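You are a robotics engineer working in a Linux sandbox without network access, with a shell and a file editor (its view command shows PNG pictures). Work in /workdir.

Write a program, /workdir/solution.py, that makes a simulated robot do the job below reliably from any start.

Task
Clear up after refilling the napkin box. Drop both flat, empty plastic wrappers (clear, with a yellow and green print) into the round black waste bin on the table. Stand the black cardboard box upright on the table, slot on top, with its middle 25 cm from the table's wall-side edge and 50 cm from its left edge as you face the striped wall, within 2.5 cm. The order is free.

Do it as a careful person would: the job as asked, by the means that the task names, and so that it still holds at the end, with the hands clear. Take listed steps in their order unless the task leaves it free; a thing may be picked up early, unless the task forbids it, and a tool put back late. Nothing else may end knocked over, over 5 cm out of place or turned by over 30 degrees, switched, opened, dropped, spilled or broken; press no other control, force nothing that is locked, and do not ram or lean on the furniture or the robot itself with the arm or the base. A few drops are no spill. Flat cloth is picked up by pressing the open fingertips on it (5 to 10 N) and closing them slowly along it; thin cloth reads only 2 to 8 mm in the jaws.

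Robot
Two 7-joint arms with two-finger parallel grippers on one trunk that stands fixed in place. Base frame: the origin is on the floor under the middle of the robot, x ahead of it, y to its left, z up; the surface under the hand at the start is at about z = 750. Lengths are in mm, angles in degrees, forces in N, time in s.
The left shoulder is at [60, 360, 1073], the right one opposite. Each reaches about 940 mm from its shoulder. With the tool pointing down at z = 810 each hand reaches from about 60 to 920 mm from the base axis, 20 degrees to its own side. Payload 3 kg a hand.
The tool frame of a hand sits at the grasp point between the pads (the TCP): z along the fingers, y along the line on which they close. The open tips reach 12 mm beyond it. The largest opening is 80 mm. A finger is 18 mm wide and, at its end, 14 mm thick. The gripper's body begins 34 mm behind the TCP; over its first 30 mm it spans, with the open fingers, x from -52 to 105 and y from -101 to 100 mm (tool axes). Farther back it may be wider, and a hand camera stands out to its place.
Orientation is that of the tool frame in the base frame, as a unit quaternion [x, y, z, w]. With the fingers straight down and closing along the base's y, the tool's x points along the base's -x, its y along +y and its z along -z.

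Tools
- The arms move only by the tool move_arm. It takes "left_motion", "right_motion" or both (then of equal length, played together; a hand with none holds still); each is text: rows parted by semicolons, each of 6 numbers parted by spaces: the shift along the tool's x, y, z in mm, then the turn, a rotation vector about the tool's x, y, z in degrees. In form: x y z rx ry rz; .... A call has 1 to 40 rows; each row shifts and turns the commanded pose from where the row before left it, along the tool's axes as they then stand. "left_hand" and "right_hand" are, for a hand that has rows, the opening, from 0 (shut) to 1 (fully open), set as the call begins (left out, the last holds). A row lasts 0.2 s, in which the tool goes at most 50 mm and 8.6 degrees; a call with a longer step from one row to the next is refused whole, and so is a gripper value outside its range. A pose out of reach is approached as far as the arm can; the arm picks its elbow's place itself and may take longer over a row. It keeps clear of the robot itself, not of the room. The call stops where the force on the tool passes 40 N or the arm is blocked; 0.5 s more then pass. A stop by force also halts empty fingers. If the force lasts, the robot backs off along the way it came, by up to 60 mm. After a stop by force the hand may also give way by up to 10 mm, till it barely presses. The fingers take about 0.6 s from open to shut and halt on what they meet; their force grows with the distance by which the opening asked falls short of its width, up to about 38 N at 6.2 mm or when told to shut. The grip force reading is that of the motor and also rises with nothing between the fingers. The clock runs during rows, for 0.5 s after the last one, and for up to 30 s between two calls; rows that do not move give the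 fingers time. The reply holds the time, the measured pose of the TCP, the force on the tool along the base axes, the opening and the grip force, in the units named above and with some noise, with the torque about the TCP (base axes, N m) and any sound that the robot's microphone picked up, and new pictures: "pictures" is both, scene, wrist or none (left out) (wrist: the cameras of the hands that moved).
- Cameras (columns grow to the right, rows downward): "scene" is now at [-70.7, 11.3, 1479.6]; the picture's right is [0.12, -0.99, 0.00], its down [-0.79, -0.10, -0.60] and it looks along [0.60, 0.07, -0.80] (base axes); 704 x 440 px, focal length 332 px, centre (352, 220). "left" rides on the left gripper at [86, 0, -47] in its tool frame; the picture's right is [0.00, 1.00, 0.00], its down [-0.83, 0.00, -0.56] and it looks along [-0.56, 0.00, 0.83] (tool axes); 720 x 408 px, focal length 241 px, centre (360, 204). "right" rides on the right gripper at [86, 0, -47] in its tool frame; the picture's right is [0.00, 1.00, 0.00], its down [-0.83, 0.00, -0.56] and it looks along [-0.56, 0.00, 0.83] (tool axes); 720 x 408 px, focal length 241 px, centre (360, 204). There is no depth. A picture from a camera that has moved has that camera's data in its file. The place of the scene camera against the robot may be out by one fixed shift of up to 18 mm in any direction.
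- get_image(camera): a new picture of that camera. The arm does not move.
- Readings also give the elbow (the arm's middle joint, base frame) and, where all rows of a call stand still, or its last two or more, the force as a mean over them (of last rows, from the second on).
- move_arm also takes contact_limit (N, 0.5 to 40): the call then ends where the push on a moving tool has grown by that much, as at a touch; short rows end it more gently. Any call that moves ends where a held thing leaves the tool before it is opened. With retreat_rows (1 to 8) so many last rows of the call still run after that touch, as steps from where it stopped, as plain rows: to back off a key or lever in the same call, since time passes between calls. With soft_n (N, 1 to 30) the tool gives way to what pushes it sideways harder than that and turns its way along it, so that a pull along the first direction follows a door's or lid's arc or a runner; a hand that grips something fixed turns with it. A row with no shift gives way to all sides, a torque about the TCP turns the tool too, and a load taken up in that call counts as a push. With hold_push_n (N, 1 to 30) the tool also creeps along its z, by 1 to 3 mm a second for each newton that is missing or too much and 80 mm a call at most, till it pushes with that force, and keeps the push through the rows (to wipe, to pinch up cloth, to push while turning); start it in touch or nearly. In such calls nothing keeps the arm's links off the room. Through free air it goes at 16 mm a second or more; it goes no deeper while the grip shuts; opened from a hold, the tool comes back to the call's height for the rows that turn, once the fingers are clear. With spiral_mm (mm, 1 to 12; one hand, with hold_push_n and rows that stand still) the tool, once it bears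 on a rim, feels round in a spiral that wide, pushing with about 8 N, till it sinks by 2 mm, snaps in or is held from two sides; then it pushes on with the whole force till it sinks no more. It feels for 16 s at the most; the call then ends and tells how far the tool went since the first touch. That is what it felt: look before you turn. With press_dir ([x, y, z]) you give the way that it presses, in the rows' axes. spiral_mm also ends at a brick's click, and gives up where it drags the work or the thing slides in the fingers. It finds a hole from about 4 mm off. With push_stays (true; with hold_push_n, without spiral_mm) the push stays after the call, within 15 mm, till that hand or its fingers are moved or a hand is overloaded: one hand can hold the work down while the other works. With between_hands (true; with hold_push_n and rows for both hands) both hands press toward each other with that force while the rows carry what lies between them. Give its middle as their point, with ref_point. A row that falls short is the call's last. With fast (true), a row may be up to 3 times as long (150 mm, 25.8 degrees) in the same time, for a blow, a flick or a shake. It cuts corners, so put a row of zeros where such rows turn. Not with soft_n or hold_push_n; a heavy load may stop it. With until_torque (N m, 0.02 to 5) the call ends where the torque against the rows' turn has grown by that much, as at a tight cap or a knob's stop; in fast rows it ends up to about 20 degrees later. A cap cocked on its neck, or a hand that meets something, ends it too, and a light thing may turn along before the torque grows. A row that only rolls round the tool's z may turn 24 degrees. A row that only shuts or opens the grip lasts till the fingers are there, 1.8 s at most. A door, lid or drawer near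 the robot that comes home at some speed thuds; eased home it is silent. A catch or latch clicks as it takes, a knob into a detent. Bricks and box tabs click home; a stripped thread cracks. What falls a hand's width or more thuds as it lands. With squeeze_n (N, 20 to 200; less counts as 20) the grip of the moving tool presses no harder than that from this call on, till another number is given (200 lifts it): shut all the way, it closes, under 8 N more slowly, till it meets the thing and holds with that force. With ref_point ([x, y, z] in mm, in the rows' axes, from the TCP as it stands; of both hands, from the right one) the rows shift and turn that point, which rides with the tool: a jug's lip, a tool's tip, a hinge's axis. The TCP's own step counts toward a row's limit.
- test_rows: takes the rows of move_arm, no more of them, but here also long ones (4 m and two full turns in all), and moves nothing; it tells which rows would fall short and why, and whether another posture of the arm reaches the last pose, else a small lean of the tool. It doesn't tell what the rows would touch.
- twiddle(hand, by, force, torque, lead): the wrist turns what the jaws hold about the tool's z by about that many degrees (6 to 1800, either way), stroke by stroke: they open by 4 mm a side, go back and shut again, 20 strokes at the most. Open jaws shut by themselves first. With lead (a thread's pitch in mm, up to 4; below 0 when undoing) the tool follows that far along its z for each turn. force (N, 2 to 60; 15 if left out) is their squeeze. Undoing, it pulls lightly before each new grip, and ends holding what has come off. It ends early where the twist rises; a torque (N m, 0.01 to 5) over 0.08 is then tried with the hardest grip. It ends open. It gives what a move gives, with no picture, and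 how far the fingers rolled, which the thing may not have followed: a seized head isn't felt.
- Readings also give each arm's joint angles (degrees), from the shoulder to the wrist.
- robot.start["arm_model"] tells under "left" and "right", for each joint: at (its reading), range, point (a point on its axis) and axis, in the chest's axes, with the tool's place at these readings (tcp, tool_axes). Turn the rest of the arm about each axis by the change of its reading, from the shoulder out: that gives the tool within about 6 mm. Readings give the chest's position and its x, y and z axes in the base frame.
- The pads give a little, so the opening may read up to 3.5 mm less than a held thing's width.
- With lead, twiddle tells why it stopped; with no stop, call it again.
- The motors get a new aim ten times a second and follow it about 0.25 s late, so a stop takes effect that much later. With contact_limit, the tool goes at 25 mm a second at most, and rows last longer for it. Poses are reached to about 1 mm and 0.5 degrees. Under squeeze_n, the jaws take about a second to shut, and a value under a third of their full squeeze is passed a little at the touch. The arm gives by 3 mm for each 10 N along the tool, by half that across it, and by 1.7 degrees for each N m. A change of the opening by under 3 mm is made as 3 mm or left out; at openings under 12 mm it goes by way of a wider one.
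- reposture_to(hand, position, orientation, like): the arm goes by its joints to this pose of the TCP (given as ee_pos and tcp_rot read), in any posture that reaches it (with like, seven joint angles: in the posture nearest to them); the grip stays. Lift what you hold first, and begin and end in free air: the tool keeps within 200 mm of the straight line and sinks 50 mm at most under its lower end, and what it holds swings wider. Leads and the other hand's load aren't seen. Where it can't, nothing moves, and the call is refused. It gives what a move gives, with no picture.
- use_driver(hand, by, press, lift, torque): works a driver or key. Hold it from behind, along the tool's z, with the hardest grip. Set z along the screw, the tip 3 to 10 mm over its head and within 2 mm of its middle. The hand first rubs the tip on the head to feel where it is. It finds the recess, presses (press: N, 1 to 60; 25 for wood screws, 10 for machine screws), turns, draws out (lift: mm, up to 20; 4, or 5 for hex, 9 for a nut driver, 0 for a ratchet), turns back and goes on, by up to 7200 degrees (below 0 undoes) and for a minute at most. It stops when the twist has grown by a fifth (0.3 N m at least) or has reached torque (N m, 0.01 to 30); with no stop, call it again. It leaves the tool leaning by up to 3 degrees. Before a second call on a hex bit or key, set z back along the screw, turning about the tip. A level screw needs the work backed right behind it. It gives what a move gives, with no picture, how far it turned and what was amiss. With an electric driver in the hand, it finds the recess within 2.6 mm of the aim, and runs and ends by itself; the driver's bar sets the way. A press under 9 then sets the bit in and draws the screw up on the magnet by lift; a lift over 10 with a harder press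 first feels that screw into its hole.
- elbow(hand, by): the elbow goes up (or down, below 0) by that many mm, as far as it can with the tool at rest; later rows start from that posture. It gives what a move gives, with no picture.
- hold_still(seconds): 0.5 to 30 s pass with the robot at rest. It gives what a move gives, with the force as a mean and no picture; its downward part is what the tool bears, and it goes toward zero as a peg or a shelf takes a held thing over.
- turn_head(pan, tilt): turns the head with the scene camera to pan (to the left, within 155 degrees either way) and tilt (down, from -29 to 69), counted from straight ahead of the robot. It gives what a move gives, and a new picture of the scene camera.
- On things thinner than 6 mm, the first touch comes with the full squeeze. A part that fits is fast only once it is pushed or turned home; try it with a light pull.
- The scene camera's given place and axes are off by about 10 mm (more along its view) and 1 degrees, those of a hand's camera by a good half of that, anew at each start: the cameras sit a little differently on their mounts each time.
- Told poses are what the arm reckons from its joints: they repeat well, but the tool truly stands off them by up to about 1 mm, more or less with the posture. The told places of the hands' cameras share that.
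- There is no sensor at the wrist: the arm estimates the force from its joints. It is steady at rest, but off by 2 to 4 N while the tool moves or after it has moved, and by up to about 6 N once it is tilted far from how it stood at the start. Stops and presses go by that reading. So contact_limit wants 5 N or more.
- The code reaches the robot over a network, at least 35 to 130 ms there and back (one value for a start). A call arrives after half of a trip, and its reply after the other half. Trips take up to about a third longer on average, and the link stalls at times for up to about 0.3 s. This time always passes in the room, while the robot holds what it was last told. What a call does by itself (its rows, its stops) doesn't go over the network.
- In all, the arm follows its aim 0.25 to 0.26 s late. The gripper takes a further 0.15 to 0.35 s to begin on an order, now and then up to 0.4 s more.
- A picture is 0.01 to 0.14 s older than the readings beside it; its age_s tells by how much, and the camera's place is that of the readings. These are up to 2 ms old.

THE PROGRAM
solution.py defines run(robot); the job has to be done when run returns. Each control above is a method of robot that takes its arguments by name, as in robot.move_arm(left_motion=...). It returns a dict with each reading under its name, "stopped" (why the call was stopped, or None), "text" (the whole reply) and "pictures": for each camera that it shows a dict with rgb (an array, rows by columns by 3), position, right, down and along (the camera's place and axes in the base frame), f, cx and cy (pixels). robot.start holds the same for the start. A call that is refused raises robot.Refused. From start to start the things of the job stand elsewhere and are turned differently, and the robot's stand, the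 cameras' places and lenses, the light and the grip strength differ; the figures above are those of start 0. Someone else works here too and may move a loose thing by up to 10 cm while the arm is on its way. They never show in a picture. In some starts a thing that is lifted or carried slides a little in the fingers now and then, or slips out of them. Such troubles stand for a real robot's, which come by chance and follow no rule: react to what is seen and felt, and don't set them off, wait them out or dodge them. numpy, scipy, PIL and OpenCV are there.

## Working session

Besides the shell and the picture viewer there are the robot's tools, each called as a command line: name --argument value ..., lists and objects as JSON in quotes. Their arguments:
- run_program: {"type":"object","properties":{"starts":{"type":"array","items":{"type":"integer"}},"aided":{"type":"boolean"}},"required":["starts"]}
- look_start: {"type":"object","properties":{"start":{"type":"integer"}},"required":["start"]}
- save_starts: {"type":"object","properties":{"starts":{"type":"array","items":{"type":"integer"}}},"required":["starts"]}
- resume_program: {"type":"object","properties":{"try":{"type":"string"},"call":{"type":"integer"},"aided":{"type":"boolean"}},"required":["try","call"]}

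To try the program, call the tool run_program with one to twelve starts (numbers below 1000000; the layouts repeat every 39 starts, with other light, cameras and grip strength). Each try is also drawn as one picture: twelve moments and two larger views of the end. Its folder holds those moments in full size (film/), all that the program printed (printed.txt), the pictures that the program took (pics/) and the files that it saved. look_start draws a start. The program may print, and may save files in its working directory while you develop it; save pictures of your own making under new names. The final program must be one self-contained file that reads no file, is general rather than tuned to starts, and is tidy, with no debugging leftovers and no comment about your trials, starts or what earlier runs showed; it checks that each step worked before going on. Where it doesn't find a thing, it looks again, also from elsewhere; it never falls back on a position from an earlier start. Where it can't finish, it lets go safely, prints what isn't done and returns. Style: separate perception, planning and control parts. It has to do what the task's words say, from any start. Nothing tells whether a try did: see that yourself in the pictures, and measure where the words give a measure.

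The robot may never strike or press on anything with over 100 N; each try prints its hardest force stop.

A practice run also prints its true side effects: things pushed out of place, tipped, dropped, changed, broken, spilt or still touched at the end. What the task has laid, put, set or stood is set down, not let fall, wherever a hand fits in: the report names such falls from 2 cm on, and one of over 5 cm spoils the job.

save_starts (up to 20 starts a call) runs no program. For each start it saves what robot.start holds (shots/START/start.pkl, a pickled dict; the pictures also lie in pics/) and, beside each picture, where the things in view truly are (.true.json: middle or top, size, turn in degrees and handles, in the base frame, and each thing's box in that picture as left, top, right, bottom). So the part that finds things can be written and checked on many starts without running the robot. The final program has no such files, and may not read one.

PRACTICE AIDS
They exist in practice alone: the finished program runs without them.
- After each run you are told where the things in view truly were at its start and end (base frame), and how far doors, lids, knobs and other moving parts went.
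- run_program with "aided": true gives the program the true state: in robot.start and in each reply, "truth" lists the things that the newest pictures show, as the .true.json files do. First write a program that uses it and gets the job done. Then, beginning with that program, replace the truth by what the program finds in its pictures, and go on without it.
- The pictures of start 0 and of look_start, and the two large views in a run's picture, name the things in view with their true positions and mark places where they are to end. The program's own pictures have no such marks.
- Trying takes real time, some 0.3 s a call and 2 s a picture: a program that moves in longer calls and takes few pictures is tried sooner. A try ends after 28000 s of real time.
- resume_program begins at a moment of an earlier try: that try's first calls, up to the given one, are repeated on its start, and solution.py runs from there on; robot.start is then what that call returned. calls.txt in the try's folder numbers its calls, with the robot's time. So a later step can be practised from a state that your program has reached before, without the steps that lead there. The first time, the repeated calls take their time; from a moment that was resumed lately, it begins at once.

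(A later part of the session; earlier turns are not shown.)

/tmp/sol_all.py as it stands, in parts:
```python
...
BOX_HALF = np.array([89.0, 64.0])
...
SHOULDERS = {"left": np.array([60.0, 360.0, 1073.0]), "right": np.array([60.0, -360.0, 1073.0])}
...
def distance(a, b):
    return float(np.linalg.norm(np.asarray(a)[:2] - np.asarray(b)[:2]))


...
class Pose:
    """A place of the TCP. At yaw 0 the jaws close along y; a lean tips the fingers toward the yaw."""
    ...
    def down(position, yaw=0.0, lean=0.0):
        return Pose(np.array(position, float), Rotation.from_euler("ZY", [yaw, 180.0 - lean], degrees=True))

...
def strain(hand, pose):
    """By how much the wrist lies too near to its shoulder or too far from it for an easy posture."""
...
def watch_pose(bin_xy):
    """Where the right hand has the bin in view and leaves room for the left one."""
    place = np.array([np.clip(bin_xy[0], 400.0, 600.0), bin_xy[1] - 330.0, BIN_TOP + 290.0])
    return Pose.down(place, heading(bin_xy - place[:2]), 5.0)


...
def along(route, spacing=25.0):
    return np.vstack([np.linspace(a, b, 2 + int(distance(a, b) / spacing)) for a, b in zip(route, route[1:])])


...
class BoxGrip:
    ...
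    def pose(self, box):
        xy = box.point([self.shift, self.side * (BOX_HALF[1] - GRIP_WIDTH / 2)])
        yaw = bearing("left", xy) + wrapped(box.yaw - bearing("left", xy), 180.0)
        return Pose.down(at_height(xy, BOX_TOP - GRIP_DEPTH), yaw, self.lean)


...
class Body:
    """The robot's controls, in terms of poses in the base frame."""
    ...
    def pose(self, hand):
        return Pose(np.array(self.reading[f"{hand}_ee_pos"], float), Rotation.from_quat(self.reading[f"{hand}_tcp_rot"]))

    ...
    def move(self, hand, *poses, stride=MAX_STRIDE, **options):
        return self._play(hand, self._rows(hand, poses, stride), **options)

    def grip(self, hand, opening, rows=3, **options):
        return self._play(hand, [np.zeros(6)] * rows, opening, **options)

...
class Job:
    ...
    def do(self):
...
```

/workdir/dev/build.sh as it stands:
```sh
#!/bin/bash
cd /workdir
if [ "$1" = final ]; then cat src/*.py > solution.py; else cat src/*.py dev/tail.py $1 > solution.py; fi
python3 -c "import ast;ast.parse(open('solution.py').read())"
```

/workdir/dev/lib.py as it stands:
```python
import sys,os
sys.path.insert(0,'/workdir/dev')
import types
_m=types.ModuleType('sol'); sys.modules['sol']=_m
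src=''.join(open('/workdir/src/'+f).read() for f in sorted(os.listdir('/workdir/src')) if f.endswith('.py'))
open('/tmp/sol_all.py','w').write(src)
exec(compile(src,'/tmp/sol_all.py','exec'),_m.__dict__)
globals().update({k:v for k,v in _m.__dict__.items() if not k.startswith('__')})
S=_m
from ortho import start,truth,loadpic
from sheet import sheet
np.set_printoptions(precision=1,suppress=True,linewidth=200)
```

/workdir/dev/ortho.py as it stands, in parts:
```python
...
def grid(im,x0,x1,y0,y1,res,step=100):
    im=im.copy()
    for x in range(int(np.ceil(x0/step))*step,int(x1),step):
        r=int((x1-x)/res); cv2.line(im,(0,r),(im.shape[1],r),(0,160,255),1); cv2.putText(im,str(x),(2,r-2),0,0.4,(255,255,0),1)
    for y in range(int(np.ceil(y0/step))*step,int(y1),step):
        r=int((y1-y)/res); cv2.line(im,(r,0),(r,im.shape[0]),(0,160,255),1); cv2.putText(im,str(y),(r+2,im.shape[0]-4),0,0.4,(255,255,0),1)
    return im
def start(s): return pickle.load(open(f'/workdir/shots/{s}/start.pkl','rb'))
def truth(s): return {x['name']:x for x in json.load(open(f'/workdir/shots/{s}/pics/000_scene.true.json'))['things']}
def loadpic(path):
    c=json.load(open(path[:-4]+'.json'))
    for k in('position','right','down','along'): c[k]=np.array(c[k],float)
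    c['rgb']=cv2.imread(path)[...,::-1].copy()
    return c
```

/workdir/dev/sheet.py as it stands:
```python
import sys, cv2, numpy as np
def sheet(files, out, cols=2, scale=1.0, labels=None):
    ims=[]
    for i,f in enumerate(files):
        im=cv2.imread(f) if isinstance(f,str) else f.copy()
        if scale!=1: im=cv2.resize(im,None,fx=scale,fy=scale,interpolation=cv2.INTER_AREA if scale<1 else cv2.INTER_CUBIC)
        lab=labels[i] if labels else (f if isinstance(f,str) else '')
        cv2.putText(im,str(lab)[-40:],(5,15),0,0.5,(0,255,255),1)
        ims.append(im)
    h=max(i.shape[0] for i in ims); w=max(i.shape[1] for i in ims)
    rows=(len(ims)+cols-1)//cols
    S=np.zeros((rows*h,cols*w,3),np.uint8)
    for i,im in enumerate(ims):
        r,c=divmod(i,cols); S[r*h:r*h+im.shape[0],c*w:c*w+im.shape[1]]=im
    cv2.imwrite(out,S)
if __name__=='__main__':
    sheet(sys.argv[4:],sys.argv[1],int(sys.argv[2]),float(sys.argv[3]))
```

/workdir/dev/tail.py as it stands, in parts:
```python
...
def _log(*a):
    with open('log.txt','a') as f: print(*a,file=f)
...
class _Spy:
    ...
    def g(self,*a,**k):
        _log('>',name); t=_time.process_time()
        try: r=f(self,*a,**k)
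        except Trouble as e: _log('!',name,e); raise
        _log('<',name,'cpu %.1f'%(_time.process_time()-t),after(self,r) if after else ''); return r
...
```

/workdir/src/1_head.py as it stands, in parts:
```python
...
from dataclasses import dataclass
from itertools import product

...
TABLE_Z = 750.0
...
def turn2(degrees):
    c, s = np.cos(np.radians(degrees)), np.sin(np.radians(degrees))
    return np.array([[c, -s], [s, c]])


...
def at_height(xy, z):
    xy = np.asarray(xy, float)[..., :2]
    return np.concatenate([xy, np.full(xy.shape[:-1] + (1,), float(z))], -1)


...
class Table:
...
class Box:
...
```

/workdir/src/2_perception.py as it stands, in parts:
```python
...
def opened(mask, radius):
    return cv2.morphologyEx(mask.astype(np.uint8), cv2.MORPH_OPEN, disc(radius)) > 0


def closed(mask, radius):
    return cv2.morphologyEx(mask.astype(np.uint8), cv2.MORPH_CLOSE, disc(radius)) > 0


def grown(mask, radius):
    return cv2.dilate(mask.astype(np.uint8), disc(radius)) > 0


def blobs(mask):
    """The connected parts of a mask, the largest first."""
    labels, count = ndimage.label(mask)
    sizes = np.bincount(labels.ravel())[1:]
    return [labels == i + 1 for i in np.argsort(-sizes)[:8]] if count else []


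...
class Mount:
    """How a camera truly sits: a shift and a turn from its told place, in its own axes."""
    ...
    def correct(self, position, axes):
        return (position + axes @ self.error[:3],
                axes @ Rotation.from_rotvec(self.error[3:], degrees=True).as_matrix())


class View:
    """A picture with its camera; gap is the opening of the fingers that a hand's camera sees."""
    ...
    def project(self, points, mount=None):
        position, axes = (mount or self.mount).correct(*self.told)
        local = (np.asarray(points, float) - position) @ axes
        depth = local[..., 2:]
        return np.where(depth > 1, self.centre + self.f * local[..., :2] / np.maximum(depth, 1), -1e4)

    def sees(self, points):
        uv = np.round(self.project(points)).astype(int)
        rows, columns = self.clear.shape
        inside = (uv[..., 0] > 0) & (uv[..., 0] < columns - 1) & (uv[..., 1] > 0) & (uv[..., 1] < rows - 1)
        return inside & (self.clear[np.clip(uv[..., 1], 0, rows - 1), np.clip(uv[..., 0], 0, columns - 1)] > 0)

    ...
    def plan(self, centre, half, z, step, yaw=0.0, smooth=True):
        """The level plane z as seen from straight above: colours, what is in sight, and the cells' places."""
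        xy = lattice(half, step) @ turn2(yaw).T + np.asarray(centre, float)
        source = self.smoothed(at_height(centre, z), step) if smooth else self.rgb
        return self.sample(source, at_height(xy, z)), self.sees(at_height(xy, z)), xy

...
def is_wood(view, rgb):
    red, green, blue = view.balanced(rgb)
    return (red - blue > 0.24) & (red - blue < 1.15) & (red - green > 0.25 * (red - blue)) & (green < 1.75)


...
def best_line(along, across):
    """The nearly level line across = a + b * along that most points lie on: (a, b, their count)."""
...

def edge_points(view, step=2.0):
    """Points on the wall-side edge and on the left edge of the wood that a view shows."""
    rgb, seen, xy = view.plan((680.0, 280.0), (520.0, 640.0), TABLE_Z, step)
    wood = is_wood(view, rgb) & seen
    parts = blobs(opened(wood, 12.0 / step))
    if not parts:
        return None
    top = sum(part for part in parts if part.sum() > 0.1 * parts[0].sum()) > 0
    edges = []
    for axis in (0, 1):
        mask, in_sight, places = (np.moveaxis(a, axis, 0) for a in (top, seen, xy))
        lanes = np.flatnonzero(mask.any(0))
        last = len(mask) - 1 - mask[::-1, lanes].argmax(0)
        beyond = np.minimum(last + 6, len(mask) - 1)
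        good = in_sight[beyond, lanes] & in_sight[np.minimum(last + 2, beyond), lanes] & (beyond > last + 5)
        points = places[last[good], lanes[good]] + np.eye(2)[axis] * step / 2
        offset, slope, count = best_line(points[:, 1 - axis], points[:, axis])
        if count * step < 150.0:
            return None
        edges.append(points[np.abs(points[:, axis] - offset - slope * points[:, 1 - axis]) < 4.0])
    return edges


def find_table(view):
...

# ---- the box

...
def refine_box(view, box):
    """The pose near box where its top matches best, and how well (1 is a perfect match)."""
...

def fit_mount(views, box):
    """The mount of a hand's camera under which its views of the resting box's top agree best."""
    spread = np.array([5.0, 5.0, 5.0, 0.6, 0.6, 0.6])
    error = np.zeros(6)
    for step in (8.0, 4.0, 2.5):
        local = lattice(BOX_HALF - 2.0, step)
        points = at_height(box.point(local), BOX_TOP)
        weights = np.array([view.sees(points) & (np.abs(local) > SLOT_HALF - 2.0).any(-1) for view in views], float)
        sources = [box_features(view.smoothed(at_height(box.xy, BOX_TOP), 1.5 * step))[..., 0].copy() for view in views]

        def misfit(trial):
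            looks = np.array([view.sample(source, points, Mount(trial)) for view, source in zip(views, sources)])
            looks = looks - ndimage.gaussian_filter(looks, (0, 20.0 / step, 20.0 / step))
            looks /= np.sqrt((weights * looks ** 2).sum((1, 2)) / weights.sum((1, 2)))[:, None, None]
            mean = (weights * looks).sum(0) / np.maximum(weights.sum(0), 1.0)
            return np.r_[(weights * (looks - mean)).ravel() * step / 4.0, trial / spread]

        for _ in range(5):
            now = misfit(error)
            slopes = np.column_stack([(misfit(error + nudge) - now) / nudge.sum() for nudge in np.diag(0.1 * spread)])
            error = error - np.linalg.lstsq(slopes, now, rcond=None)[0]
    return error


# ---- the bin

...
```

View /workdir/view/a.png

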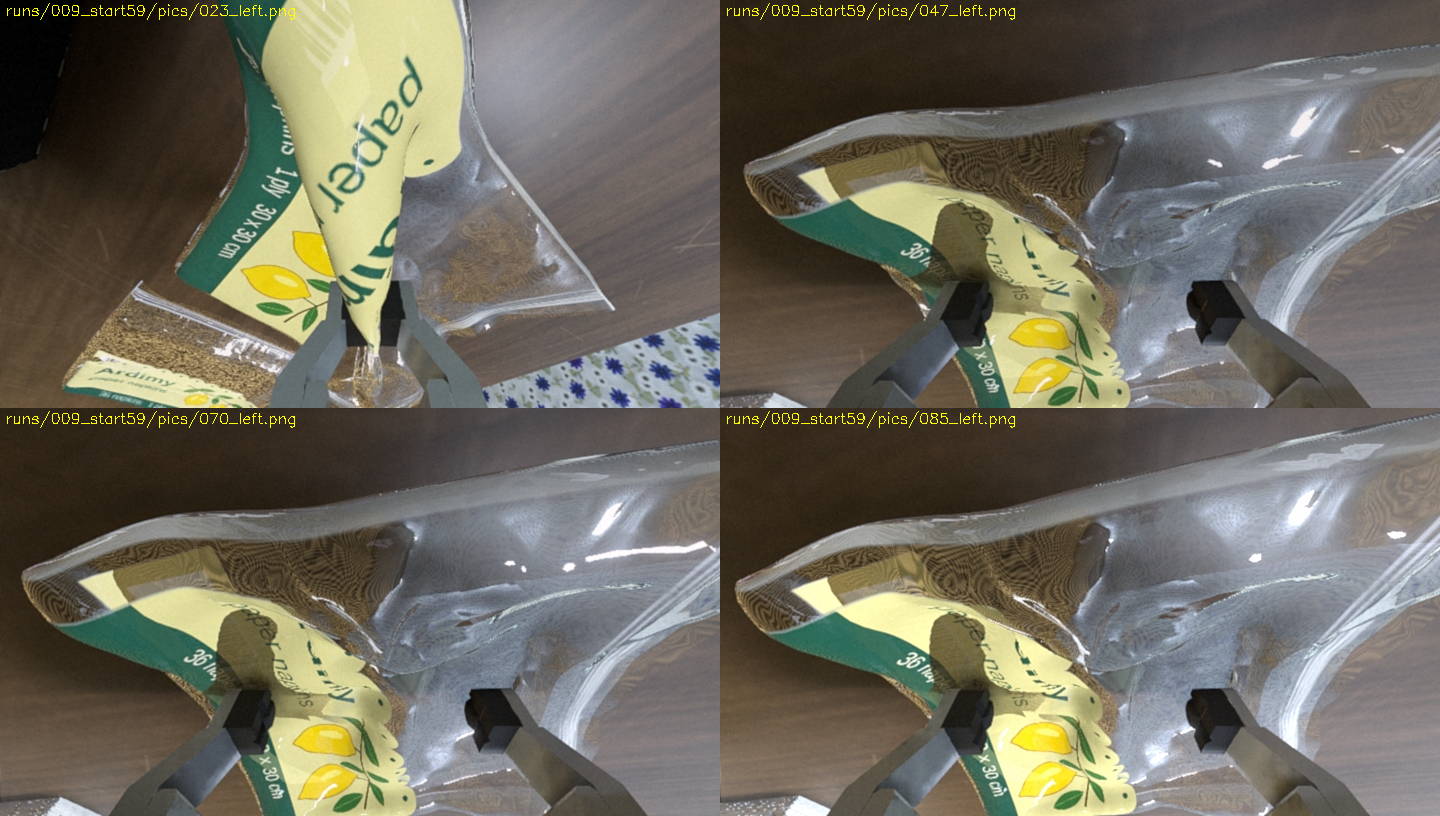

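```bash
cd /workdir && cat > exp/e4.py <<'EOF'
def run(robot):
    r=robot
    def go(tag,rows,**kw):
        rep=r.move_arm(left_motion=rows,**kw)
        _log(tag,rep['t'],rep['left_ee_pos'],rep['left_tcp_rot'],'F',rep['left_ft_force'],'T',rep['left_wrist_torque'],rep['left_finger_gap'],rep['left_grasp_force'],'R',rep['right_ee_pos'],(rep['stopped'] or '')[:90])
        return rep
    Z='; 0 0 0 0 0 0'
    rep=go('up5',"0 0 -5 0 0 0"+Z*10); _log(rep['text'])
    go('up5',"0 0 -5 0 0 0"+Z*10)
    go('up5',"0 0 -5 0 0 0"+Z*10)
    go('still',"0 0 0 0 0 0"+Z*30)
    rep=r.move_arm(right_motion="0 0 -30 0 0 0"); _log('right',rep['right_ee_pos'],rep['stopped'])
    go('twist',"0 0 0 0 0 8; 0 0 0 0 0 8"+Z*3)
    go('twist',"0 0 0 0 0 -8; 0 0 0 0 0 -8"+Z*3)
    go('tilt',"0 0 -3 5 0 0"+Z*5)
    go('tilt',"0 0 -3 -10 0 0; 0 0 0 0 0 0".replace('-10','-8')+Z*5)
    go('side',"15 0 0 0 0 0"+Z*5)
    go('side',"0 15 0 0 0 0"+Z*5)
    go('fast',"0 0 -100 0 0 0"+Z*3,fast=True)
EOF
dev/build.sh exp/e4.py
```

```text
(no output)
```

resume_program --try "009_start59" --call 36

```text
start 59: the program ran to its end; ended at 116 s after 12 calls; force stops 0; side effects: napkin wrapper is still touched; picture: runs/010_start59/film.png
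truly, at the start (base frame, mm): spare 12-napkin pack wrapper middle [411.0, 479.0, 753.0]; waste bin middle [529.0, -175.0, 883.0], turned 101.0 degrees; 36-napkin pack wrapper middle [641.0, 490.0, 759.0]; slotted cardboard box middle [413.0, 275.0, 791.0], turned 0.0 degrees; table top [750.0, 120.0, 750.0], turned -90.0 degrees
truly, at the end (base frame, mm): spare 12-napkin pack wrapper middle [409.0, 480.0, 762.0]; waste bin middle [529.0, -175.0, 883.0], turned 101.0 degrees; 36-napkin pack wrapper middle [631.0, 494.0, 760.0]; slotted cardboard box middle [413.0, 275.0, 791.0], turned 0.0 degrees; table top [750.0, 120.0, 750.0], turned -90.0 degrees; paper napkin middle [930.0, 633.0, 756.0], its own corners [[855.0, 557.0, 756.0], [1005.0, 558.0, 756.0], [1004.0, 708.0, 756.0], [854.0, 707.0, 756.0]], 100% lying open; paper napkin middle [930.0, 633.0, 754.0], its own corners [[855.0, 558.0, 754.0], [1005.0, 558.0, 754.0], [1005.0, 708.0, 754.0], [855.0, 708.0, 754.0]], 100% lying open; paper napkin middle [930.0, 633.0, 755.0], its own corners [[854.0, 558.0, 755.0], [1004.0, 557.0, 755.0], [1005.0, 707.0, 755.0], [855.0, 708.0, 755.0]], 100% lying open; paper napkin middle [930.0, 633.0, 755.0], its own corners [[855.0, 558.0, 755.0], [1005.0, 558.0, 754.0], [1005.0, 708.0, 754.0], [855.0, 708.0, 755.0]], 100% lying open; paper napkin middle [930.0, 633.0, 753.0], its own corners [[855.0, 558.0, 753.0], [1005.0, 558.0, 753.0], [1005.0, 708.0, 753.0], [855.0, 708.0, 753.0]], 100% lying open; paper napkin middle [930.0, 633.0, 752.0], its own corners [[855.0, 558.0, 752.0], [1005.0, 558.0, 752.0], [1005.0, 708.0, 752.0], [855.0, 708.0, 752.0]], 100% lying open; paper napkin middle [931.0, 632.0, 757.0], its own corners [[855.0, 558.0, 756.0], [1005.0,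 557.0, 757.0], [1006.0, 707.0, 756.0], [856.0, 708.0, 757.0]], 100% lying open; paper napkin middle [930.0, 633.0, 751.0], its own corners [[855.0, 558.0, 751.0], [1005.0, 559.0, 751.0], [1005.0, 709.0, 751.0], [855.0, 708.0, 751.0]], 100% lying open; paper napkin middle [930.0, 633.0, 756.0], its own corners [[855.0, 558.0, 755.0], [1005.0, 558.0, 755.0], [1006.0, 708.0, 755.0], [856.0, 708.0, 756.0]], 100% lying open; paper napkin middle [931.0, 633.0, 769.0], its own corners [[855.0, 559.0, 768.0], [1005.0, 557.0, 768.0], [1006.0, 707.0, 768.0], [856.0, 709.0, 769.0]], 100% lying open; paper napkin middle [930.0, 633.0, 751.0], its own corners [[855.0, 558.0, 751.0], [1005.0, 558.0, 751.0], [1005.0, 708.0, 751.0], [855.0, 708.0, 751.0]], 100% lying open
truly, parts that move: box end flap turns from 0 (shut) to 90 (open) degrees: 0 at the start, 0 to 0 on the way, 0 at the end
```

```bash
cd /workdir && cut -c1-250 runs/010_start59/log.txt
```

```text
up5 91.9 [640.0, 490.6, 764.7] [-0.642, 0.767, 0.003, -0.005] F [1.0, 0.5, -1.8] T [-0.16, 0.14, -0.18] 79.9 0.1 R [528.9, -504.7, 1305.6] 
t: 91.9
left_ee_pos: [640.0, 490.6, 764.7]
left_tcp_rot: [-0.642, 0.767, 0.003, -0.005]
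left_ft_force: [1.0, 0.5, -1.8]
left_mean force: [0.77, 0.18, -1.88]
left_wrist_torque: [-0.16, 0.14, -0.18]
left_finger_gap: 79.9
left_grasp_force: 0.1
left_joint angles: [-8.4, 37.4, -4.0, 115.0, 5.0, 28.4, 63.9]
left_elbow: [314.1, 403.0, 1274.0]
right_ee_pos: [528.9, -504.7, 1305.6]
right_tcp_rot: [0.707, -0.706, -0.03, -0.029]
right_ft_force: [-1.1, 0.2, 0.5]
right_mean force: [-1.07, 0.18, 0.53]
right_wrist_torque: [-0.13, 0.01, 0.04]
right_finger_gap: 79.9
right_grasp_force: 0.1
right_joint angles: [13.1, -10.2, -28.3, 93.7, -0.2, 96.6, -104.8]
right_elbow: [83.9, -393.8, 1397.0]
left joints allow a turn about the tool's z of: [310.0, -90.0]
chest position: [0.2, 0.3, 1073.1]
chest axes: [[1.0, 0.0, -0.0002], [0.0, 1.0, -0.0003], [0.0002, 0.0003, 1.0]]
head pan, tilt: [-1.6, 48.7]
stops so far: 1
up5 94.6 [639.4, 490.6, 765.0] [-0.642, 0.767, 0.004, -0.005] F [1.7, 0.8, -1.7] T [-0.14, 0.15, -0.2] 79.9 0.1 R [528.8, -504.7, 1305.5] 
up5 97.4 [638.9, 490.6, 765.0] [-0.642, 0.767, 0.004, -0.006] F [1.8, 0.8, -1.5] T [-0.11, 0.13, -0.2] 79.8 0.1 R [528.8, -504.7, 1305.5] 
still 104.1 [637.5, 490.4, 764.9] [-0.641, 0.767, 0.006, -0.008] F [1.4, 1.2, -1.4] T [-0.14, 0.13, -0.21] 79.7 0.1 R [528.9, -504.8, 1305.6] 
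right [528.2, -504.1, 1305.9] stopped in row 1 (right hand): the arm was blocked; the commanded pose is now the measured one
twist 106.5 [637.1, 490.2, 765.0] [-0.639, 0.769, 0.006, -0.009] F [2.4, 0.7, -1.9] T [-0.14, 0.12, -0.16] 79.5 0.0 R [528.2, -504.1, 1306.0] stopped in row 4 (left hand): the arm was blocked; the commanded pose is now the measured 
twist 107.7 [636.9, 491.0, 764.9] [-0.641, 0.767, 0.007, -0.009] F [2.1, -0.9, -2.0] T [-0.17, 0.12, -0.08] 79.4 0.1 R [528.3, -504.1, 1306.1] stopped in row 4 (left hand): the arm was blocked; the commanded pose is now the measured 
tilt 109.4 [636.7, 488.6, 765.1] [-0.64, 0.768, -0.002, -0.007] F [2.7, 4.6, 0.2] T [-0.13, 0.21, -0.37] 79.4 0.0 R [528.5, -504.4, 1306.2] 
tilt 111.4 [635.7, 491.5, 765.4] [-0.641, 0.767, 0.007, -0.009] F [5.3, -3.6, -2.7] T [-0.21, -0.01, 0.01] 79.1 0.2 R [528.6, -504.4, 1306.2] 
side 113.1 [635.5, 491.9, 765.3] [-0.643, 0.766, 0.009, -0.01] F [3.9, -0.7, -1.2] T [-0.17, 0.04, -0.17] 79.1 0.0 R [528.5, -504.3, 1306.2] 
side 114.9 [634.6, 491.9, 765.7] [-0.643, 0.765, 0.011, -0.01] F [9.3, 0.9, 0.0] T [-0.16, 0.04, -0.27] 79.1 0.1 R [528.4, -504.3, 1306.1] 
fast 115.9 [634.5, 492.0, 765.8] [-0.643, 0.765, 0.011, -0.01] F [-2.4, 0.9, 4.6] T [-0.13, 0.31, -0.24] 79.2 0.1 R [528.3, -504.3, 1306.1] stopped in row 3 (left hand): the arm was blocked; the commanded pose is now the measured 
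```

```bash
cd /workdir && cat > exp/e4.py <<'EOF'
def run(robot):
    r=robot
    def go(tag,rows,show=True,**kw):
        rep=r.move_arm(left_motion=rows,**kw)
        if show: _log(tag,rep['t'],rep['left_ee_pos'],rep['left_tcp_rot'],'F',rep['left_ft_force'],rep['left_finger_gap'],rep['left_grasp_force'],(rep['stopped'] or '')[:50])
        return rep
    Z='; 0 0 0 0 0 0'
    for k in range(120):
        rep=go('up',"0 0 -40 0 0 0"+Z*10,k%8==0)
        if rep['left_ee_pos'][2]>790: break
    go('end',"0 0 0 0 0 0")
EOF
dev/build.sh exp/e4.py
```

```text
(no output)
```

resume_program --try "009_start59" --call 36

```text
start 59: the program ran to its end; ended at 324 s after 73 calls; force stops 0; side effects: none; picture: runs/011_start59/film.png
truly, at the start (base frame, mm): spare 12-napkin pack wrapper middle [411.0, 479.0, 753.0]; waste bin middle [529.0, -175.0, 883.0], turned 101.0 degrees; 36-napkin pack wrapper middle [641.0, 490.0, 759.0]; slotted cardboard box middle [413.0, 275.0, 791.0], turned 0.0 degrees; table top [750.0, 120.0, 750.0], turned -90.0 degrees
truly, at the end (base frame, mm): spare 12-napkin pack wrapper middle [409.0, 480.0, 762.0]; waste bin middle [529.0, -175.0, 883.0], turned 101.0 degrees; 36-napkin pack wrapper middle [625.0, 499.0, 761.0]; slotted cardboard box middle [413.0, 275.0, 791.0], turned 0.0 degrees; table top [750.0, 120.0, 750.0], turned -90.0 degrees; paper napkin middle [931.0, 633.0, 769.0], its own corners [[855.0, 559.0, 768.0], [1005.0, 557.0, 768.0], [1006.0, 707.0, 768.0], [856.0, 709.0, 769.0]], 100% lying open; paper napkin middle [930.0, 632.0, 760.0], its own corners [[855.0, 558.0, 759.0], [1005.0, 557.0, 760.0], [1005.0, 707.0, 760.0], [855.0, 708.0, 760.0]], 100% lying open; paper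 napkin middle [930.0, 633.0, 756.0], its own corners [[855.0, 557.0, 756.0], [1005.0, 558.0, 756.0], [1004.0, 708.0, 756.0], [854.0, 707.0, 756.0]], 100% lying open; paper napkin middle [930.0, 633.0, 754.0], its own corners [[855.0, 558.0, 754.0], [1005.0, 558.0, 754.0], [1005.0, 708.0, 754.0], [855.0, 708.0, 754.0]], 100% lying open; paper napkin middle [930.0, 633.0, 755.0], its own corners [[854.0, 558.0, 755.0], [1004.0, 557.0, 755.0], [1005.0, 707.0, 755.0], [855.0, 708.0, 755.0]], 100% lying open; paper napkin middle [930.0, 633.0, 755.0], its own corners [[855.0, 558.0, 755.0], [1005.0, 558.0, 754.0], [1005.0, 708.0, 754.0], [855.0, 708.0, 755.0]], 100% lying open; paper napkin middle [931.0, 632.0, 757.0], its own corners [[855.0, 558.0, 756.0], [1005.0, 557.0, 757.0], [1006.0, 707.0, 756.0], [856.0, 708.0, 757.0]], 100% lying open; paper napkin middle [930.0, 633.0, 756.0], its own corners [[855.0, 558.0, 755.0], [1005.0, 558.0, 755.0], [1006.0, 708.0, 755.0], [856.0, 708.0, 756.0]], 100% lying open; paper napkin middle [930.0, 633.0, 753.0], its own corners [[855.0, 558.0, 753.0], [1005.0, 558.0, 753.0], [1005.0, 708.0, 753.0], [855.0, 708.0, 753.0]], 100% lying open; paper napkin middle [930.0, 633.0, 752.0], its own corners [[855.0, 558.0, 752.0], [1005.0, 558.0, 752.0], [1005.0, 708.0, 752.0], [855.0, 708.0, 752.0]], 100% lying open; paper napkin middle [930.0, 633.0, 754.0], its own corners [[856.0, 558.0, 754.0], [1006.0, 558.0, 753.0], [1005.0, 708.0, 753.0], [855.0, 708.0, 754.0]], 100% lying open
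```

```bash
cd /workdir && cut -c1-250 runs/011_start59/log.txt
```

```text
up 92.4 [640.0, 490.6, 765.0] [-0.643, 0.766, 0.003, -0.005] F [-0.4, -0.1, -1.8] 79.9 0.1 stopped in row 11 (left hand): the arm was blocked
up 118.4 [635.5, 492.5, 765.4] [-0.641, 0.768, 0.008, -0.011] F [1.9, -0.5, 0.1] 79.4 0.0 stopped in row 11 (left hand): the arm was blocked
up 144.3 [633.5, 493.8, 765.8] [-0.639, 0.769, 0.011, -0.014] F [0.3, -1.0, 0.2] 79.2 0.1 stopped in row 11 (left hand): the arm was blocked
up 170.3 [630.9, 495.5, 766.3] [-0.638, 0.77, 0.015, -0.018] F [2.6, -1.8, -1.0] 79.2 0.0 stopped in row 11 (left hand): the arm was blocked
up 196.2 [629.5, 496.5, 766.7] [-0.636, 0.771, 0.017, -0.021] F [2.9, -1.4, -1.0] 79.2 0.0 stopped in row 11 (left hand): the arm was blocked
up 222.2 [628.5, 497.5, 767.0] [-0.636, 0.771, 0.019, -0.024] F [2.6, -1.0, -1.2] 79.1 0.0 stopped in row 11 (left hand): the arm was blocked
up 248.2 [627.4, 498.3, 767.5] [-0.634, 0.772, 0.02, -0.026] F [4.1, -0.6, -2.2] 79.1 0.1 stopped in row 11 (left hand): the arm was blocked
up 274.1 [626.0, 499.6, 768.1] [-0.633, 0.773, 0.023, -0.029] F [6.4, -1.1, -1.6] 78.8 0.1 stopped in row 11 (left hand): the arm was blocked
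up 300.0 [621.4, 503.1, 770.2] [-0.631, 0.774, 0.033, -0.036] F [2.7, 0.5, -1.5] 78.4 0.0 stopped in row 11 (left hand): the arm was blocked
end 323.7 [610.4, 507.8, 818.3] [-0.631, 0.769, 0.08, -0.059] F [-1.3, -0.9, -1.1] 79.9 0.0 
```

```bash
cd /workdir && python3 - <<'EOF'
import re
p='src/2_perception.py'; s=open(p).read()

# View: ground()
s=s.replace('''    def sees(self, points):''','''    def on_table(self, pixels, mount):
        position, axes = mount.correct(*self.told)
        rays = np.column_stack([(pixels - self.centre) / self.f, np.ones(len(pixels))]) @ axes.T
        return position[:2] + rays[:, :2] * (TABLE_Z - position[2]) / rays[:, 2:]

    def sees(self, points):''')

# drop the box-based fit
a=s.index('def fit_mount(views, box):'); b=s.index('# ---- the bin')
s=s[:a]+s[b:]

# new table section
a=s.index('def edge_points(view'); b=s.index('# ---- the box')
s=s[:a]+'''def find_table(views, step=2.0):
    """The table by its wall-side and left edges: where the wood ends in all the views together."""
    edges = ([], [])
    maps = []
    for view in views:
        rgb, seen, xy = view.plan((680.0, 280.0), (520.0, 640.0), TABLE_Z, step)
        maps.append((opened(is_wood(view, rgb) & seen, 10.0 / step), seen))
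    parts = blobs(np.any([wood for wood, _ in maps], 0))
    if not parts:
        return None
    for (wood, seen), axis in product(maps, (0, 1)):
        top, mask, in_sight, places = (np.moveaxis(a, axis, 0) for a in (parts[0], wood & parts[0], seen, xy))
        lanes = np.flatnonzero(mask.any(0))
        last, last_of_all = (len(a) - 1 - a[::-1, lanes].argmax(0) for a in (mask, top))
        ahead = np.minimum(last + np.arange(1, 7)[:, None], len(mask) - 1)
        good = in_sight[ahead, lanes].all(0) & (last + 6 < len(mask)) & ((last_of_all - last) * step < 25.0)
        edges[axis].append(places[last[good], lanes[good]] + np.eye(2)[axis] * step / 2)
    lines = []
    for axis, points in enumerate(map(np.vstack, edges)):
        offset, slope, count = best_line(points[:, 1 - axis], points[:, axis])
        if count * step < 300.0:
            return None
        lines.append(points[np.abs(points[:, axis] - offset - slope * points[:, 1 - axis]) < 6.0])
    wall, left = lines

    def misfit(p):
        return np.r_[((wall - p[:2]) @ turn2(p[2]))[:, 0], ((left - p[:2]) @ turn2(p[2]))[:, 1]]

    fit = optimize.least_squares(misfit, [wall[:, 0].mean(), left[:, 1].mean(), 0.0])
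    return Table(fit.x[:2], fit.x[2]) if np.std(fit.fun) < 5.0 else None


# ---- how a hand's camera sits

def grain(view, step):
    """The fine markings of the bare wood as seen from above (0 elsewhere), and the cells' places."""
    rgb, seen, xy = view.plan((600.0, 230.0), (440.0, 540.0), TABLE_Z, step)
    bare = ~grown(~(closed(is_wood(view, rgb), 1) & seen), 8.0 / step)

    def local_mean(values, width):
        weight = cv2.GaussianBlur(bare.astype(np.float32), (0, 0), width / step)
        return cv2.GaussianBlur(values * bare, (0, 0), width / step) / np.maximum(weight, 1e-3)

    light = np.log(rgb.mean(-1) + 10.0)
    marks = local_mean(light, 1.5) - local_mean(light, 7.0)
    return np.clip(marks / np.sqrt(local_mean(marks ** 2, 30.0) + 1e-6), -3.0, 3.0) * bare, xy


def grain_matches(one, other, size, reach):
    """Patches of one grain map found again in the other: (cell, shift in cells, sharpness of the match)."""
    for row, column in product(*(range(reach, n - size - reach, size * 2 // 3) for n in one.shape)):
        patch = one[row:row + size, column:column + size]
        around = other[row - reach:row + size + reach, column - reach:column + size + reach]
        if min(np.mean(patch != 0), np.mean(around[reach:-reach, reach:-reach] != 0)) < 0.6:
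            continue
        match = cv2.matchTemplate(around, patch, cv2.TM_CCORR_NORMED)
        i, j = np.unravel_index(match.argmax(), match.shape)
        if match[i, j] < 0.4 or not (0 < i < 2 * reach and 0 < j < 2 * reach):
            continue
        near = match[i - 1:i + 2, j - 1:j + 2].astype(float)
        slope = np.array([near[2, 1] - near[0, 1], near[1, 2] - near[1, 0]]) / 2
        twist = (near[0, 2] + near[2, 0] - near[0, 0] - near[2, 2]) / 4
        curve = np.array([[2 * near[1, 1] - near[0, 1] - near[2, 1], twist], [twist, 2 * near[1, 1] - near[1, 0] - near[1, 2]]])
        if np.linalg.eigvalsh(curve)[0] > 1e-3:
            shift = np.array([i, j]) - reach + np.linalg.solve(curve, slope)
            yield (row + size // 2, column + size // 2), shift, np.linalg.cholesky(curve)


def fit_mount(views, step=1.5):
    """Sets the mount shared by the views so that they agree on the wood's grain; tells whether they do."""
    mount, spread = views[0].mount, np.array([6.0, 6.0, 8.0, 0.6, 0.6, 0.6])
    for reach, slack in ((45.0, 1.0), (9.0, 0.3)):
        maps, pairs = [grain(view, step) for view in views], []
        for (a, (one, xy)), (b, (other, _)) in combinations(zip(views, maps), 2):
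            found = list(grain_matches(one, other, int(100.0 / step), int(reach / step)))
            if found:
                cells, shifts, weights = map(np.array, zip(*found))
                places = at_height(xy[tuple(cells.T)], TABLE_Z)
                pairs.append((a, a.project(places), b, b.project(places + at_height(shifts * step, 0.0)), weights))
        if len(pairs) < 3:
            return False

        def misfit(error):
            trial = Mount(error)
            return np.concatenate([np.einsum("ni,nij->nj", a.on_table(in_a, trial) - b.on_table(in_b, trial), weights).ravel()
                                   for a, in_a, b, in_b, weights in pairs] + [0.3 * error / spread])

        for scale in (4.0 * slack, slack):
            fit = optimize.least_squares(misfit, mount.error, loss="cauchy", f_scale=scale, x_scale=spread)
            mount.error = fit.x
    return len(fit.fun) > 80 and np.median(np.abs(fit.fun)) < 0.3


'''+s[b:]
open(p,'w').write(s)
p='src/1_head.py'; s=open(p).read()
s=s.replace('from itertools import product','from itertools import combinations, product')
open(p,'w').write(s)
EOF
cat > dev/t5.py <<'EOF'
from lib import *
import glob,json,time
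for d in sorted(glob.glob('/workdir/runs/009_start*')):
    T=json.load(open(d+'/truth.json')); g=np.array(T['table']['top'][:2])+[20,130]
    m=Mount(); fs=sorted(glob.glob(d+'/pics/*_left.png'))[1:5]
    views=[View(loadpic(f),m,80.0) for f in fs]
    t0=find_table(views)
    t=time.time(); ok=fit_mount(views); t=time.time()-t
    tb=find_table(views)
    c=np.array(T['slotted cardboard box']['centre'][:2])
    bx=[refine_box(v,Box(c,0.0)) for v in views]
    print(d[-2:],ok,'%.1fs'%t,np.round(m.error,2).tolist(),'raw',t0 and t0.goal-g,'goal',tb and (tb.goal-g,round(float(tb.yaw),2)),'box',[(b.xy-c).round(1).tolist() for b,s in bx if s>.5])
EOF
cd dev && python3 t5.py
```

```text
39 True 1.7s [-5.26, 6.83, 1.46, 0.3, 0.32, -0.16] raw [ 1.1 -1. ] goal (array([2.8, 0.5]), 0.3) box [[0.4, 0.8], [-1.0, 0.6]]
41 True 1.6s [5.2, 0.81, 15.04, 0.26, 0.0, 0.58] raw [6.1 8.1] goal (array([-1.2, -3.9]), 0.15) box [[0.0, 0.8], [-0.8, 0.4]]
44 True 1.6s [-0.68, 0.39, -0.33, 0.33, -0.41, -0.37] raw [-4.5  8.3] goal (array([-1.3,  0.7]), 0.08) box [[-1.1, 1.8], [-3.1, 1.0]]
47 True 1.5s [5.4, 0.79, -3.47, -0.4, 0.25, 0.08] raw [ -9.8 -14. ] goal (array([ 0.4, -2.5]), 0.18) box [[0.6, 0.9]]
50 True 1.5s [-6.46, 0.93, 8.51, -0.39, 0.48, -0.1] raw [10.   7.5] goal (array([4.8, 4.9]), 0.32) box [[1.5, -0.0], [0.9, -0.9], [2.6, 0.4]]
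53 True 1.4s [0.56, 0.0, 1.64, 0.2, -0.36, 0.03] raw [2.7 6.5] goal (array([ 0.6, -1.2]), 0.24) box [[-0.4, 1.5], [-1.0, 0.8], [-0.7, 0.6], [-0.8, 0.6]]
56 True 1.6s [3.4, -0.42, 4.94, -0.58, -0.17, 0.09] raw [0.4 1. ] goal (array([-0.4, -1.4]), 0.23) box [[-1.3, 0.0], [-0.6, 0.2]]
59 True 1.5s [-4.54, 3.78, 0.21, 0.53, 0.29, 0.14] raw [ 1.  -4.7] goal (array([ 1.9, -2.6]), -0.09) box [[-1.0, 0.4], [-1.2, 0.2]]
```

```bash
cd /workdir/dev && cat > t6.py <<'EOF'
from lib import *
for s in range(39):
    T=truth(s); c=np.array(T['slotted cardboard box']['centre'][:2]); n=np.array(T['waste bin']['centre'][:2]); g=np.array(T['table']['top'][:2])+[20,130]
    p=Pose.down(at_height(c,830),-90)
    path=along([c,g],5); d=np.linalg.norm(np.maximum(np.abs(path-n)-BOX_HALF,0),axis=1)
    print(s,'box',c.astype(int),'bin',n.astype(int),'goal',g.astype(int),'r',int(distance(c,SHOULDERS['left'])),'strain',int(strain('left',p)),'bin gap',int(d[0]),int(d.min()),int(d[-1]),end=' | ' if s%2==0 else '\n')
print(start(0)['arm_model']['left'])
EOF
python3 t6.py | sed 's/\[ */[/g; s/  */ /g'
```

```text
0 box [325 66] bin [491 -196] goal [720 200] r 395 strain 0 bin gap 212 212 360 | 1 box [540 58] bin [496 -213] goal [770 201] r 567 strain 0 bin gap 207 207 395
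2 box [382 59] bin [446 -225] goal [720 150] r 440 strain 0 bin gap 220 220 361 | 3 box [560 219] bin [479 -210] goal [720 251] r 519 strain 0 bin gap 365 365 425
4 box [367 127] bin [552 -215] goal [720 150] r 385 strain 0 bin gap 294 283 311 | 5 box [308 -58] bin [508 -261] goal [720 201] r 486 strain 0 bin gap 177 176 416
6 box [427 107] bin [454 -130] goal [720 250] r 445 strain 0 bin gap 173 173 362 | 7 box [413 146] bin [370 -220] goal [720 200] r 412 strain 0 bin gap 302 302 441
8 box [306 197] bin [595 -230] goal [720 150] r 295 strain 79 bin gap 414 318 318 | 9 box [709 49] bin [667 -192] goal [770 250] r 719 strain 0 bin gap 177 177 378
10 box [420 35] bin [461 -224] goal [720 200] r 485 strain 0 bin gap 195 195 398 | 11 box [501 15] bin [464 -210] goal [720 200] r 559 strain 0 bin gap 161 161 384
12 box [598 141] bin [568 -223] goal [770 200] r 580 strain 0 bin gap 300 300 376 | 13 box [323 24] bin [351 -270] goal [720 150] r 426 strain 0 bin gap 230 230 452
14 box [497 282] bin [509 -54] goal [720 251] r 443 strain 0 bin gap 272 255 270 | 15 box [266 126] bin [343 -170] goal [720 251] r 311 strain 63 bin gap 232 232 458
16 box [377 32] bin [364 -170] goal [720 250] r 456 strain 0 bin gap 138 138 445 | 17 box [334 232] bin [465 -123] goal [720 201] r 302 strain 72 bin gap 294 272 308
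18 box [433 216] bin [531 -203] goal [770 250] r 399 strain 0 bin gap 355 355 416 | 19 box [515 274] bin [457 -197] goal [720 250] r 463 strain 0 bin gap 407 400 420
20 box [413 275] bin [529 -175] goal [770 251] r 363 strain 12 bin gap 386 371 392 | 21 box [333 171] bin [499 -203] goal [720 250] r 332 strain 43 bin gap 319 319 410
22 box [321 243] bin [482 -168] goal [720 251] r 286 strain 88 bin gap 354 348 385 | 23 box [500 219] bin [462 -122] goal [720 200] r 462 strain 0 bin gap 277 271 308
24 box [393 127] bin [454 -166] goal [720 200] r 406 strain 0 bin gap 229 229 350 | 25 box [590 228] bin [531 -49] goal [770 251] r 546 strain 0 bin gap 213 213 279
26 box [547 119] bin [487 -238] goal [720 151] r 543 strain 0 bin gap 293 293 355 | 27 box [380 70] bin [447 -214] goal [720 250] r 431 strain 0 bin gap 220 220 440
28 box [414 62] bin [371 -220] goal [720 200] r 462 strain 0 bin gap 218 218 440 | 29 box [409 222] bin [512 -236] goal [720 200] r 375 strain 0 bin gap 394 379 390
30 box [427 41] bin [496 -223] goal [720 200] r 486 strain 0 bin gap 200 200 383 | 31 box [415 127] bin [488 -205] goal [720 200] r 424 strain 0 bin gap 268 268 369
32 box [376 77] bin [469 -194] goal [720 251] r 424 strain 0 bin gap 207 207 414 | 33 box [438 -4] bin [501 -295] goal [720 151] r 524 strain 0 bin gap 227 227 403
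34 box [385 223] bin [607 -191] goal [770 200] r 352 strain 22 bin gap 374 330 335 | 35 box [493 229] bin [452 -93] goal [720 200] r 452 strain 0 bin gap 258 249 290
36 box [476 102] bin [563 -226] goal [720 200] r 489 strain 0 bin gap 264 264 368 | 37 box [348 139] bin [499 -183] goal [720 151] r 363 strain 12 bin gap 265 259 300
38 box [398 160] bin [542 -133] goal [770 250] r 392 strain 0 bin gap 235 235 347 | {'at': [12.0, -10.92, 6.91, 105.29, 1.27, 85.71, 18.7], 'range': [[-164.0, 164.0], [-99.0, 99.0], [-164.0, 164.0], [6.0, 174.0], [-164.0, 164.0], [-33.0, 179.0], [-209.0, 119.0]], 'point': [[60.0, 360.0, 0.0], [60.0, 360.0, 0.0], [1.5, 372.4, 310.3], [78.1, 346.0, 325.8], [446.2, 219.5, 378.2], [446.2, 219.5, 378.2], [529.3, 191.5, 271.0]], 'axis': [[0.0, 0.0, -1.0], [0.2079, 0.9782, 0.0], [0.1853, -0.0394, -0.9819], [0.322, 0.9465, 0.0228], [-0.9444, 0.3195, 0.0776], [0.3205, 0.9473, 0.0007], [0.0024, -0.0016, 1.0]], 'slides': [False, False, False, False, False, False, False], 'tcp': [529.0, 191.6, 171.0], 'tool_axes': [[-1.0, -0.0002, 0.0024], [-0.0002, 1.0, 0.0016], [-0.0024, 0.0016, -1.0]]}
```

```bash
cd /workdir && cat > exp/e5.py <<'EOF'
def run(robot):
    b=Body(robot)
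    def go(xy,z,yaw):
        p=Pose.down(at_height(xy,z),yaw)
        st=b.move('left',p); b.grip('left',None,rows=2); r=b.reading
        print(xy,z,yaw,'err',b.pose('left').position-p.position,round(float(np.degrees((b.pose('left').rotation.inv()*p.rotation).magnitude())),1),r['left_joint angles'],r['left_elbow'],r['t'],st or '')
    b.move('right',watch_pose(np.array([480.,-170])))
    go((321,243),1125,-90); go((321,243),950,-90); go((321,243),860,-90); go((290,240),860,-90); go((300,330),860,-90); go((400,300),860,-90)
    go((770,251),860,-90); go((770,251),1125,-90)
    go((361,379),1125,0); go((361,379),900,0); go((361,379),790,0)
EOF
dev/build.sh exp/e5.py
```

```text
(no output)
```

run_program --starts '[22]' --aided true

```text
start 22: the program ran to its end; ended at 35 s after 23 calls; force stops 0; side effects: napkin box is still touched; picture: runs/012_start22/film.png
truly, at the start (base frame, mm): spare 12-napkin pack wrapper middle [361.0, 479.0, 753.0]; waste bin middle [482.0, -168.0, 883.0], turned 180.0 degrees; 36-napkin pack wrapper middle [591.0, 490.0, 759.0]; slotted cardboard box middle [321.0, 243.0, 791.0], turned 0.0 degrees; table top [700.0, 121.0, 750.0], turned -90.0 degrees
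truly, at the end (base frame, mm): spare 12-napkin pack wrapper middle [361.0, 479.0, 753.0]; waste bin middle [482.0, -168.0, 883.0], turned 180.0 degrees; 36-napkin pack wrapper middle [591.0, 490.0, 759.0]; slotted cardboard box middle [321.0, 243.0, 790.0], turned 0.0 degrees; table top [700.0, 121.0, 750.0], turned -90.0 degrees; box end flap middle [231.0, 243.0, 791.0], turned to 0.0 degrees (shut 0.0, open 90.0)
truly, parts that move: box end flap turns from 0 (shut) to 90 (open) degrees: 0 at the start, 0 to 0 on the way, 0 at the end
(321, 243) 1125 -90 err [0.2 0.1 0.1] 0.4 [23.8, -51.2, 0.4, 153.8, 0.1, 77.4, -65.7] [-117.9, 438.0, 1334.9] 6.6 
(321, 243) 950 -90 err [-0.8 -0.3  0.7] 0.2 [24.4, -38.3, -0.2, 173.5, 0.0, 44.8, -66.0] [-59.0, 415.0, 1372.1] 9.0 
(321, 243) 860 -90 err [ 0.4 -0.7 -0.5] 0.2 [-17.7, -23.2, 56.5, 173.5, 45.9, 27.5, -96.1] [1.8, 269.1, 1381.1] 11.7 
(290, 240) 860 -90 err [ 0.3 -0.1  0. ] 0.2 [-28.9, -79.9, 88.9, 173.7, 87.8, 80.2, -112.6] [-172.0, 138.0, 1129.9] 15.0 
(300, 330) 860 -90 err [ -8.1 -86.   -0.1] 0.2 [-29.7, -85.8, 90.5, 173.8, 90.1, 85.8, -113.6] [-173.0, 132.0, 1095.1] 16.8 
(400, 300) 860 -90 err [-0.3  0.2  0.2] 0.1 [-64.6, -81.6, 90.8, 158.5, 87.6, 82.0, -132.9] [0.2, 42.0, 1118.0] 20.4 
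(770, 251) 860 -90 err [-0.1  0.6 -0.5] 0.2 [-124.1, -83.1, 98.2, 79.6, 81.4, 83.2, -112.7] [304.1, 144.9, 1099.9] 23.6 
(770, 251) 1125 -90 err [-0.1 -0.2 -0.4] 0.5 [-132.1, -65.1, 87.5, 60.2, 68.8, 103.9, -105.0] [312.0, 204.0, 1209.1] 26.3 
(361, 379) 1125 0 err [0.6 0.4 0.7] 0.6 [-82.4, -84.4, 45.3, 145.9, 48.1, 108.7, -57.9] [77.0, 46.0, 1162.0] 30.1 
(361, 379) 900 0 err [0.5 1.2 1.2] 0.3 [-68.9, -81.0, 80.7, 165.9, 78.8, 83.5, -54.5] [23.9, 41.1, 1136.0] 32.6 
(361, 379) 790 0 err [ 0.2 -0.6  3.8] 1.8 [-75.3, -77.5, 104.2, 164.0, 101.6, 75.3, -59.6] [57.9, 37.0, 1121.8] 34.8
```

```bash
cd /workdir/dev && cat > t7.py <<'EOF'
from lib import *
import glob
from ortho import grid
d='/workdir/runs/009_start39'
m=Mount([-5.26, 6.83, 1.46, 0.3, 0.32, -0.16]); fs=sorted(glob.glob(d+'/pics/*_left.png'))[1:5]
views=[View(loadpic(f),m,80.0) for f in fs]
rows=[]
for v in (views[0],views[1],views[3]):
    row=[]
    for z in (755,860,900,940,975):
        rgb,seen,xy=v.plan((800,20),(170,130),z,1.0,smooth=False)
        im=np.clip(rgb[::-1,::-1,::-1]*1.5,0,255).astype(np.uint8).copy()
        im=grid(im,630,970,-110,150,1.0,50); cv2.putText(im,'z%d'%z,(200,15),0,0.5,(0,255,0),1)
        row.append(im)
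    rows.append(np.hstack(row))
cv2.imwrite('/workdir/view/a.png',np.vstack(rows))
s=cv2.resize(cv2.imread('/workdir/shots/9/pics/000_scene.png')[20:260,230:600],None,fx=2,fy=2,interpolation=cv2.INTER_CUBIC)
cv2.imwrite('/workdir/view/b.png',np.hstack([s,cv2.resize(cv2.imread('/workdir/shots/9/pics/000_left.png'),(720,480))]))
EOF
python3 t7.py
```

```text
(no output)
```

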